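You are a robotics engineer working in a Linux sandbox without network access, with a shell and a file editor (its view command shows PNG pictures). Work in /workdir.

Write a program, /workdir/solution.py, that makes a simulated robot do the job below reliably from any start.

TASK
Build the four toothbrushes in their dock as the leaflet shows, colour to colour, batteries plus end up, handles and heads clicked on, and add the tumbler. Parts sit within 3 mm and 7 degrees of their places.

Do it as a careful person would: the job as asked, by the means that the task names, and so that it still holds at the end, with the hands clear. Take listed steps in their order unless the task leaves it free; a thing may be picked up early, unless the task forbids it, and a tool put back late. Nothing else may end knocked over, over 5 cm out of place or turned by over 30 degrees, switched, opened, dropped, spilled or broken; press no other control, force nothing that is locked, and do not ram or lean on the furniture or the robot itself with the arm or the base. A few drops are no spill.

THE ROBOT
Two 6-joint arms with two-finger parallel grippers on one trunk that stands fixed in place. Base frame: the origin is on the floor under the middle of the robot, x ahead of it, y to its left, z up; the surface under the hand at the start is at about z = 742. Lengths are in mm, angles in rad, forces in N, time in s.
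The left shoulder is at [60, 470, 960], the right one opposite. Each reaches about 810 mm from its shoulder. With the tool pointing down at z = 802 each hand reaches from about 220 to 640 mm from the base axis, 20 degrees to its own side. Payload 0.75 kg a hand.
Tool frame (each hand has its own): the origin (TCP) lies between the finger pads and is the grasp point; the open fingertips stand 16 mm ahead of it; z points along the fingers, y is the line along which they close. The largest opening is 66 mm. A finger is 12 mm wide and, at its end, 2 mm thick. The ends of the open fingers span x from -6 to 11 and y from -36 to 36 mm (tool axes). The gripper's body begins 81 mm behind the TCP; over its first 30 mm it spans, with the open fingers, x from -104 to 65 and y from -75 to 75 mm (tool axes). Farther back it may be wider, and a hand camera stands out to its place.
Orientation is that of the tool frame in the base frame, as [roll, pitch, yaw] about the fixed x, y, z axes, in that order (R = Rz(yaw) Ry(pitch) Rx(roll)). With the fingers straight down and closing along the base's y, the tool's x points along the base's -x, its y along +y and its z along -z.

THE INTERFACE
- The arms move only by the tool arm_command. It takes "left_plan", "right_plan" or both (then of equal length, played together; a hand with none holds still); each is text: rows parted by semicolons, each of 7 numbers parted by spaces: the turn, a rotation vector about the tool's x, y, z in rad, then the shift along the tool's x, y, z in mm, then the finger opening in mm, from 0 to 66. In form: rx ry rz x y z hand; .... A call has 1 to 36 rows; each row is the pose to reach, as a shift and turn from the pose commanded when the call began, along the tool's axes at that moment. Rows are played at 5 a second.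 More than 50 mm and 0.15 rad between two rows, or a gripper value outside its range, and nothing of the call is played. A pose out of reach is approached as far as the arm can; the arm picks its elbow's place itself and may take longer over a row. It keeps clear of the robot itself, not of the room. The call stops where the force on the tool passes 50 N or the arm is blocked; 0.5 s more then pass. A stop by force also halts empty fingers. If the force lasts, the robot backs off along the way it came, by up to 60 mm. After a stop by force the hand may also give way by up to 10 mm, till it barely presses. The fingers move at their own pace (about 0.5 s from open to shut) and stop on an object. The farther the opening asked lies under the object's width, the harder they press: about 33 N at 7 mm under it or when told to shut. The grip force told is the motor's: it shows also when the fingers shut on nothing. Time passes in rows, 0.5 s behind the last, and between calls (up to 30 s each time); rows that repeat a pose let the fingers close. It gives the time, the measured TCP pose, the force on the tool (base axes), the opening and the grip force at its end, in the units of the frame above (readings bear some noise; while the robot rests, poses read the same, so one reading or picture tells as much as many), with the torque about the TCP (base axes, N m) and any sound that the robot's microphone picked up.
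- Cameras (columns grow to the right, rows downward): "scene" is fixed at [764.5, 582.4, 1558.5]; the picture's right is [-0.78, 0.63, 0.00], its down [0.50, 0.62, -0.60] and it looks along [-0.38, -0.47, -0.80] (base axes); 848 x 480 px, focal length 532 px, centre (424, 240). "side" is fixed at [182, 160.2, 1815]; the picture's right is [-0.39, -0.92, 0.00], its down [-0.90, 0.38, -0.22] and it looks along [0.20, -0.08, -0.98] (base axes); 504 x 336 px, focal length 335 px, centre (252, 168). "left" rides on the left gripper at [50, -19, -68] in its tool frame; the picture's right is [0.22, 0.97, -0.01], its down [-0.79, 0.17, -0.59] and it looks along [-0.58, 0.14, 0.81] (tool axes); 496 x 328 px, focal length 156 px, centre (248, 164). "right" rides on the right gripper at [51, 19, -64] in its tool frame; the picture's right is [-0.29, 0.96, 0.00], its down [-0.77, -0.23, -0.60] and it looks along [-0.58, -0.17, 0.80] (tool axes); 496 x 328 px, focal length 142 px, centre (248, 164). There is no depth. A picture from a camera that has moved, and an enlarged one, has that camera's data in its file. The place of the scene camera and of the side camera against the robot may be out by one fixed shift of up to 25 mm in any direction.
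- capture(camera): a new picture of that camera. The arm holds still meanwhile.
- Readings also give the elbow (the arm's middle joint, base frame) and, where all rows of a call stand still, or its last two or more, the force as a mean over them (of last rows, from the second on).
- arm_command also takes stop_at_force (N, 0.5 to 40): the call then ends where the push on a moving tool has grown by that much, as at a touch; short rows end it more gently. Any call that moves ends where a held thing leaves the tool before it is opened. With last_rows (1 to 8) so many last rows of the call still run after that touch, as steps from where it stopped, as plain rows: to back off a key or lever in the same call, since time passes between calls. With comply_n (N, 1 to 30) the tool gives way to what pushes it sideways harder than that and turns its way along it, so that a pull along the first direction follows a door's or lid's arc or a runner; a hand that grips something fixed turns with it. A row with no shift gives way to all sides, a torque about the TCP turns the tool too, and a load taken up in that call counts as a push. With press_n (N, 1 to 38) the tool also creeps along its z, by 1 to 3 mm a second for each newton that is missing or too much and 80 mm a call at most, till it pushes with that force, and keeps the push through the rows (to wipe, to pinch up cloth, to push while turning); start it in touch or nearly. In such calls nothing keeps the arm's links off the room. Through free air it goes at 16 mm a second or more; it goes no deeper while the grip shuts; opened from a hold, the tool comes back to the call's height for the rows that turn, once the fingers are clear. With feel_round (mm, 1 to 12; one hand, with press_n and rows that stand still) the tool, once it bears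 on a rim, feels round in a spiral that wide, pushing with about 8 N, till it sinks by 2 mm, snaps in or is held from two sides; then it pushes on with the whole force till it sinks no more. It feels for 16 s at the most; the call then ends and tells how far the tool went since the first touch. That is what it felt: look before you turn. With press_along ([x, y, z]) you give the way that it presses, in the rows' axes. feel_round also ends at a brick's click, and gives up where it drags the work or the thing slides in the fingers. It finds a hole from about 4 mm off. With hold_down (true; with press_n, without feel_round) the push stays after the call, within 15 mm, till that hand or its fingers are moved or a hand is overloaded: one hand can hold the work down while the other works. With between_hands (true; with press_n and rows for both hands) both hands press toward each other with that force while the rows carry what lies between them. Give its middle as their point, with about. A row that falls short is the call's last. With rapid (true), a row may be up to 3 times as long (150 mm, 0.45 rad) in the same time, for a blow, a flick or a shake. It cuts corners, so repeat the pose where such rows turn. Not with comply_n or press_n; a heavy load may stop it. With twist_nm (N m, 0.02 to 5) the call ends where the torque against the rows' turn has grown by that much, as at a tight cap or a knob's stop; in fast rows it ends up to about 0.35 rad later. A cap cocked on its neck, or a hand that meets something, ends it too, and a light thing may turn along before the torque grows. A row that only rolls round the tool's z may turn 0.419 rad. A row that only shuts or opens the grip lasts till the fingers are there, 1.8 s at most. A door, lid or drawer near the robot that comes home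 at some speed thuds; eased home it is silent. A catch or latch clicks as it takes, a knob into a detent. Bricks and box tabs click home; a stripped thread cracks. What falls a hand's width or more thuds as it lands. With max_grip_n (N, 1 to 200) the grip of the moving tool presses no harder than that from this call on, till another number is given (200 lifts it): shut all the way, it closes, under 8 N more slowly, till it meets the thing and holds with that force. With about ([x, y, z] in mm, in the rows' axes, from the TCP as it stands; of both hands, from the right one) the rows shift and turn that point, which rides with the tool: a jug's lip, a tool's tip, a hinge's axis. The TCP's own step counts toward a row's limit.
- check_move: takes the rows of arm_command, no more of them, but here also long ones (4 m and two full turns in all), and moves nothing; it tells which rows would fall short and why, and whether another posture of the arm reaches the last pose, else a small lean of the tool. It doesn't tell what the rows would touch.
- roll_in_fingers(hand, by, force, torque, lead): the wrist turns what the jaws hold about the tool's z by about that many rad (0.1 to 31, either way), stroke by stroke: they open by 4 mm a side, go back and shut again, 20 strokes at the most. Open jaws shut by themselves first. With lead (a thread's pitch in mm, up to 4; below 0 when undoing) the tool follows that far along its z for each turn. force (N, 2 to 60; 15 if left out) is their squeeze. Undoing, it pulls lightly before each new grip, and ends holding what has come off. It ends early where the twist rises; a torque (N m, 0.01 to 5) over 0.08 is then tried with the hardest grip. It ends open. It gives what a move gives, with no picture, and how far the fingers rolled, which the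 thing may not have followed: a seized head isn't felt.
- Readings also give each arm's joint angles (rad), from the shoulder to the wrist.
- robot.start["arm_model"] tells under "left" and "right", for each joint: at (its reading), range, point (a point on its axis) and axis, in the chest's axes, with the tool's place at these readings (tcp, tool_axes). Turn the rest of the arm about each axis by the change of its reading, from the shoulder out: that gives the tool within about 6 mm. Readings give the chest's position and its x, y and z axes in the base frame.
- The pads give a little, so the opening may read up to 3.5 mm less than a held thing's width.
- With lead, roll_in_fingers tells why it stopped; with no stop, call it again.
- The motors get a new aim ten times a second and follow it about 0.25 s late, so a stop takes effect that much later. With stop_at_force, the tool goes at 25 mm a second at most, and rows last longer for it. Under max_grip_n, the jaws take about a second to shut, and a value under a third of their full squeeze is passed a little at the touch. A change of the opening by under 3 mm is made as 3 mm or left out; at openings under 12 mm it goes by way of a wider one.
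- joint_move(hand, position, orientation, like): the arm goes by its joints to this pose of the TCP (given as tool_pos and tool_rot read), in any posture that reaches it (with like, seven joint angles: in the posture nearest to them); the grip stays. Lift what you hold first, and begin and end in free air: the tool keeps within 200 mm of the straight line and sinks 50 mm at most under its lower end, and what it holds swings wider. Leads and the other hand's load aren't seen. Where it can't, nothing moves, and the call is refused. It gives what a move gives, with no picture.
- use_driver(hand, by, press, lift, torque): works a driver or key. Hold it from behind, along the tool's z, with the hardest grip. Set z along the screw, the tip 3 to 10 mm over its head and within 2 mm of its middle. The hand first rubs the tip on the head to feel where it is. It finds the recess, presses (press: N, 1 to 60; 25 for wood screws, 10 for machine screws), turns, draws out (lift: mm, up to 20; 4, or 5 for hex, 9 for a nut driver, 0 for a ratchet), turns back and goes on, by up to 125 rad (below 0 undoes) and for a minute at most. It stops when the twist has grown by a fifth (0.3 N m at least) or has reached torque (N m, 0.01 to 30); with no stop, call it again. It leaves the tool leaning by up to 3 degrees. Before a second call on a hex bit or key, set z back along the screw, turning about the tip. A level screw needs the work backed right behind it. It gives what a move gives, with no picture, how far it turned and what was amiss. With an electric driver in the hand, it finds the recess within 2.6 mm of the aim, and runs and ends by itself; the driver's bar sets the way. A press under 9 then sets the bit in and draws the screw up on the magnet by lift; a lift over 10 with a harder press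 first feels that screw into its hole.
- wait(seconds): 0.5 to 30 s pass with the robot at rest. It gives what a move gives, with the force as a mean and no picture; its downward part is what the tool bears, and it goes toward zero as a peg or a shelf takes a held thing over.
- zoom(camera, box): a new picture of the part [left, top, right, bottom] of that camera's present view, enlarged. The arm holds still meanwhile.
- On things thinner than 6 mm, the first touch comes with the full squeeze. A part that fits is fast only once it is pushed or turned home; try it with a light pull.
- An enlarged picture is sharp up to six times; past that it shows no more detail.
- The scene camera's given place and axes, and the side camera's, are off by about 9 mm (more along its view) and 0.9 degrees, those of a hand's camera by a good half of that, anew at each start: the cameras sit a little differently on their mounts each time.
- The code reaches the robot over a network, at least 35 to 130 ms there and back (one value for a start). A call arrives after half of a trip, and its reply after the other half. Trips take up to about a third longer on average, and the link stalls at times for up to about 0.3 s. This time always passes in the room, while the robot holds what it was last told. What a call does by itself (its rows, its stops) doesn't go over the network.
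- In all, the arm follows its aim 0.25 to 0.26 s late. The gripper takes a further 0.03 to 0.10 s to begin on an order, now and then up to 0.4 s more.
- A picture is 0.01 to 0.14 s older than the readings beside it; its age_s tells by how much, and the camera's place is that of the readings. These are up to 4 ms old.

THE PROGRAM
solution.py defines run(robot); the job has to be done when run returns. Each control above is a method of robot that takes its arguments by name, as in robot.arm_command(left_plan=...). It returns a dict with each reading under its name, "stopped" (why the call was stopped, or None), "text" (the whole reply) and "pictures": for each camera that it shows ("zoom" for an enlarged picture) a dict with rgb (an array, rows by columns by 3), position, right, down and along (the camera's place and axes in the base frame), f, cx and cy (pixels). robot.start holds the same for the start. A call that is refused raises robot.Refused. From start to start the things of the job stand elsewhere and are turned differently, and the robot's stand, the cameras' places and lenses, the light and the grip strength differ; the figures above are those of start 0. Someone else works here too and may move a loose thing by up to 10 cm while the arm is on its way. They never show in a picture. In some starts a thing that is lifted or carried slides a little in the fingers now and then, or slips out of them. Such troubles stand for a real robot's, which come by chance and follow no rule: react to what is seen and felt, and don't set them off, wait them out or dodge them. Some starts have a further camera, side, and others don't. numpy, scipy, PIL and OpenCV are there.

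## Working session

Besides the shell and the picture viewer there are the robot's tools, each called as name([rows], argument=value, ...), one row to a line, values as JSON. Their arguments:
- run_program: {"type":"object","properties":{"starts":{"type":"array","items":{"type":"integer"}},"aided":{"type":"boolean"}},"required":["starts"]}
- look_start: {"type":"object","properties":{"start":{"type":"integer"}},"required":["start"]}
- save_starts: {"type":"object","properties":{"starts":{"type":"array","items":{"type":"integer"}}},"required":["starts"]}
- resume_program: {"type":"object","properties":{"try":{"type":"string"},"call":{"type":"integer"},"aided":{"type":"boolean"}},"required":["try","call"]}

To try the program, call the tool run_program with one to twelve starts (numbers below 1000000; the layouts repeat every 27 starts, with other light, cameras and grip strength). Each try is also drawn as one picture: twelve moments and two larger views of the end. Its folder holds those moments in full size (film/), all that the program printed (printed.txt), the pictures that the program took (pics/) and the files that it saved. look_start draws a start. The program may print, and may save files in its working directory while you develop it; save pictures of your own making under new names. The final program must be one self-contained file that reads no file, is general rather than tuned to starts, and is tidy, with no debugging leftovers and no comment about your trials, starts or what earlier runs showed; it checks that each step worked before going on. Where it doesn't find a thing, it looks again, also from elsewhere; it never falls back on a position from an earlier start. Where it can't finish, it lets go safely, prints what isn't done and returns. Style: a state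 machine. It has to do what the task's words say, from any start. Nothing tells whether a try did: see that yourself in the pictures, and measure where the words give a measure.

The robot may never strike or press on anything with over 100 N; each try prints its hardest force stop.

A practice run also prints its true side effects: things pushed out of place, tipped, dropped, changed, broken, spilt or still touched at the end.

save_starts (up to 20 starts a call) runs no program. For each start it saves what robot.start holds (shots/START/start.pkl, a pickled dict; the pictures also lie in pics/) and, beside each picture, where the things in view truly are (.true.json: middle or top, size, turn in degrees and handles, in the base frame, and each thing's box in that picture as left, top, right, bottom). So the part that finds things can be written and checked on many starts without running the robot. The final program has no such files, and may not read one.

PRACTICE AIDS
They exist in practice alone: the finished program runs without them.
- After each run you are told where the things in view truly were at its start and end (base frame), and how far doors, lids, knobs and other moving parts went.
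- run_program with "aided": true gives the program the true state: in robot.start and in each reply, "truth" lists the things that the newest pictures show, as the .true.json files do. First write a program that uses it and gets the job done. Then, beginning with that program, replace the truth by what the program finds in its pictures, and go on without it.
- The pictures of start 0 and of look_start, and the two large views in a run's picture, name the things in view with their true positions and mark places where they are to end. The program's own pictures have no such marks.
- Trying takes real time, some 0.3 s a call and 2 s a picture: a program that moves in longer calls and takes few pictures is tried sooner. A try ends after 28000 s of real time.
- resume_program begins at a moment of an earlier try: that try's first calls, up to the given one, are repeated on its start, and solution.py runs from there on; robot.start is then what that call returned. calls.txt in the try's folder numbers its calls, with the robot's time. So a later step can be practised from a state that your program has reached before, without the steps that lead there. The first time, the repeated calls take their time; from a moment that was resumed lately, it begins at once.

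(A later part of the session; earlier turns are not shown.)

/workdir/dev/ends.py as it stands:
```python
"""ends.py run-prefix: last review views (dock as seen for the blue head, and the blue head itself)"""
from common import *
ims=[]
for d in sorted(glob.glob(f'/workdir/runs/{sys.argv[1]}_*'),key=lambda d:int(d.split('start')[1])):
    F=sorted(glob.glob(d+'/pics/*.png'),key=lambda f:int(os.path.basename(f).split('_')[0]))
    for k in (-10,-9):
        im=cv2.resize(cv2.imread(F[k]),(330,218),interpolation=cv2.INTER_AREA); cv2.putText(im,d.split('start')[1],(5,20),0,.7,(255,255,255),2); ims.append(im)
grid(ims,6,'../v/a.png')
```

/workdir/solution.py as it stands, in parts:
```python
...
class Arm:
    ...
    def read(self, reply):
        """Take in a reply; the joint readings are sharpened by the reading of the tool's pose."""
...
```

```bash
cd /workdir/dev && python ends.py 044 && python - <<'EOF'
import cv2
im=cv2.imread('/workdir/v/a.png'); cv2.imwrite('/workdir/v/a.png',cv2.resize(im,None,fx=.8,fy=.8,interpolation=cv2.INTER_AREA))
EOF
cd .. && cmp solution.py v/final_044.py && echo same && grep -n "open(\|pickle\|imread\|imwrite\|np.load\|print(" solution.py; grep -n -i "earlier\|trial\|start [0-9]\|debug\|todo" solution.py; grep -n "  # " solution.py | cut -c1-150
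```

```text
same
2110:                print(f"Setback: {setback}")
2320:            print("Not done: " + (", ".join(undone) or "everything"))
2322:            print("All four toothbrushes and the tumbler are in the dock.")
28:JOINTS = [0, 1, 3, 4, 5, 6]  # the third of the seven readings is no joint
177:HUES = np.radians([-48.0, -130.0, 54.0, 128.0, 186.0, -74.0])  # in the (ln R/G, ln B/G) plane
411:        self.grain = float(np.clip(self.pixels_per_mm / 2.4, 1, 2.5))  # how exact the model is, in pixels
415:        # In the shade, a white thing may be darker than what lies behind it.
555:SEATS = (-114.0, -60.0, -6.0, 48.0, 111.2)  # along the dock: four sockets, then the ring
560:PADS = (3.0, 0.0, 8.0)  # the middle between the fingers' pads, in the tool's frame
609:CLICKING = {"handle": 1.5, "head": 6.5}  # how far above their places they rest before the click
622:        self.T = None  # its pose, while that is known and it is not in a hand
626:        self.failed_turns = []  # how the tool was turned in grips that did not work
700:STIFFNESS = np.array([150.0, 270.0, 280.0, 80.0, 95.0, 38.0])  # N m per rad
701:HARDEST_PUSH = 36.0  # N
702:EMPTY = 2.5  # fingers that are shut closer than this hold nothing
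717:        self.moves = 0  # since the commanded pose was last made known; each adds a little error
720:        self.held, self.grip = None, None  # the part in the fingers and its pose in the tool
721:        self.lens, self.view = robot.start["pictures"][side], None  # the first picture and the last view
890:PLATFORM_EDGE = np.array([180.0, 0.0, 830.0])  # the middle of the front edge of what the arms stand on
891:PLATFORM = (-FAR, -610.0, -FAR), (2.0, 610.0, 4.0)  # from there, with a margin
892:SHUNNED = (-FAR, -605.0, -FAR), (178.0, 605.0, 840.0)  # where the robot itself refuses to go
893:NEAR_BASE = (-FAR, -110.0, -FAR), (115.0, 110.0, -25.0)  # from a shoulder; the robot may shy there too
898:CLUTTER = 33.0  # the height allowed for holders and racks on the table
899:TABLE_SPREAD = np.array([0.08, 0.16, 0.5])  # of the table's colour features within one view
971:        self.platform = pose(p=PLATFORM_EDGE + (10, 0, 0))  # on the safe side until it has been seen
974:        self.leaflet = None  # its pose (x along it, z up its face) and its low and high corner
975:        self.finds = [(400.0, 0.0)]  # where parts were seen
976:        self.uneven = [(FAR, FAR)]  # where a part rested higher than the table
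977:        self.searching = True  # while parts may stand anywhere, the hands keep high
1214:TILE = 160.0  # the table is searched in squares of this size
1216:WOOD = 0.52  # wood looks at most this orange
1289:        self.right_way_round = 0  # how many more edges speak for the dock than for its reverse
1685:END_ON = -0.56  # held at this angle, a part shows only its end to the camera
1690:Leg = namedtuple("Leg", "arm grip stop")  # one carry; without a stop it ends in the dock
1874:        if part.kind == "tumbler":  # a squeezed cone may also ride up
1889:    part.failed_turns.append(goal[:3, :3])  # the grip counts as failed until it has worked
1901:    if part.kind == "head":  # lined up gently first, lest it jolt the heads beside it
2089:MOST_SETBACKS = 9  # with one part, or while getting ready
2096:        self.part = None  # the part being worked on
2097:        self.leg = None  # the carry under way
2098:        self.clearing = None  # the spot that this part has to make room around
2099:        self.failed = None  # the state that had the last setback
```

View /workdir/v/a.png

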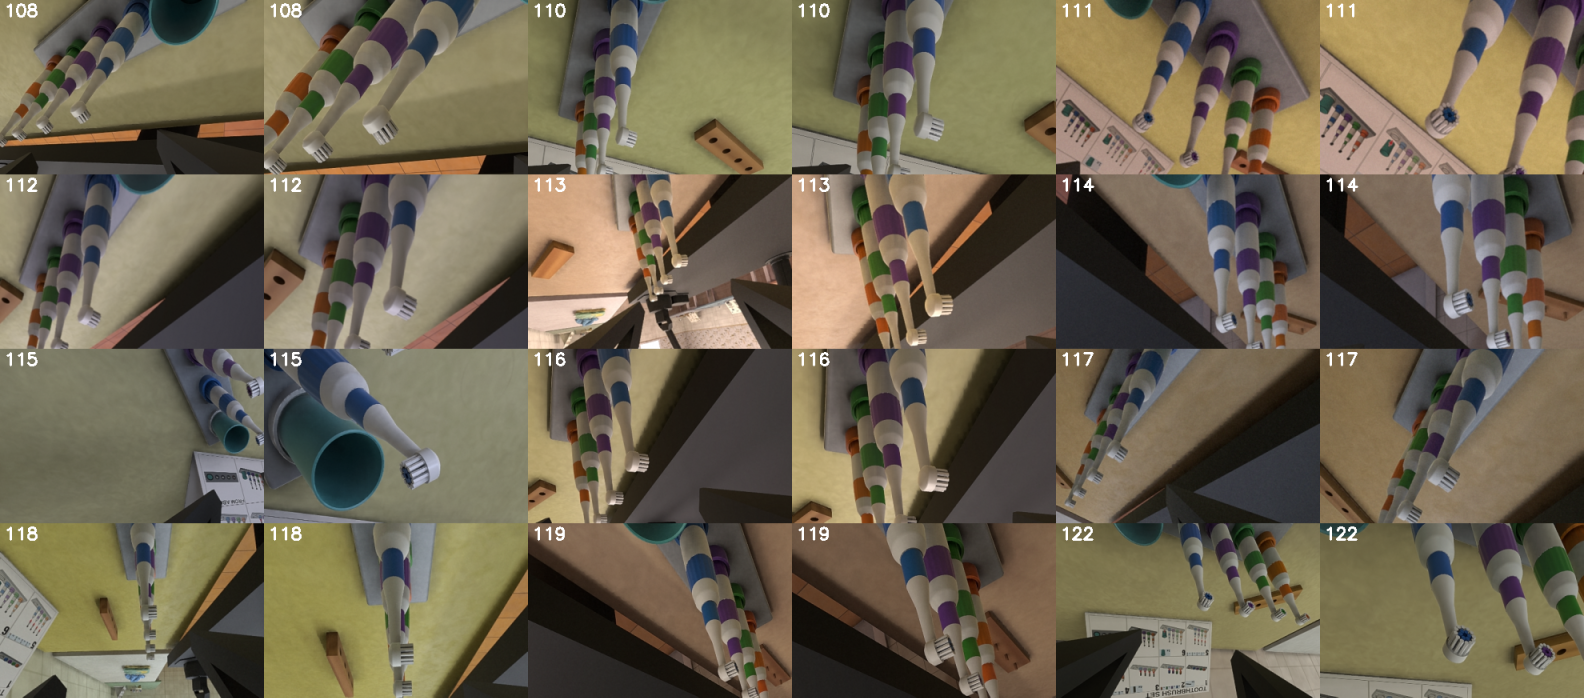

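```bash
cd /workdir && cmp solution.py v/final_044.py && echo "same as the last run" && python3 -c "import ast;ast.parse(open('solution.py').read());print('parses')" && grep -nE "open\(|np\.load|pickle|imread|truth" solution.py | head; wc -l solution.py
```

```text
same as the last run
parses
2326 solution.py
```

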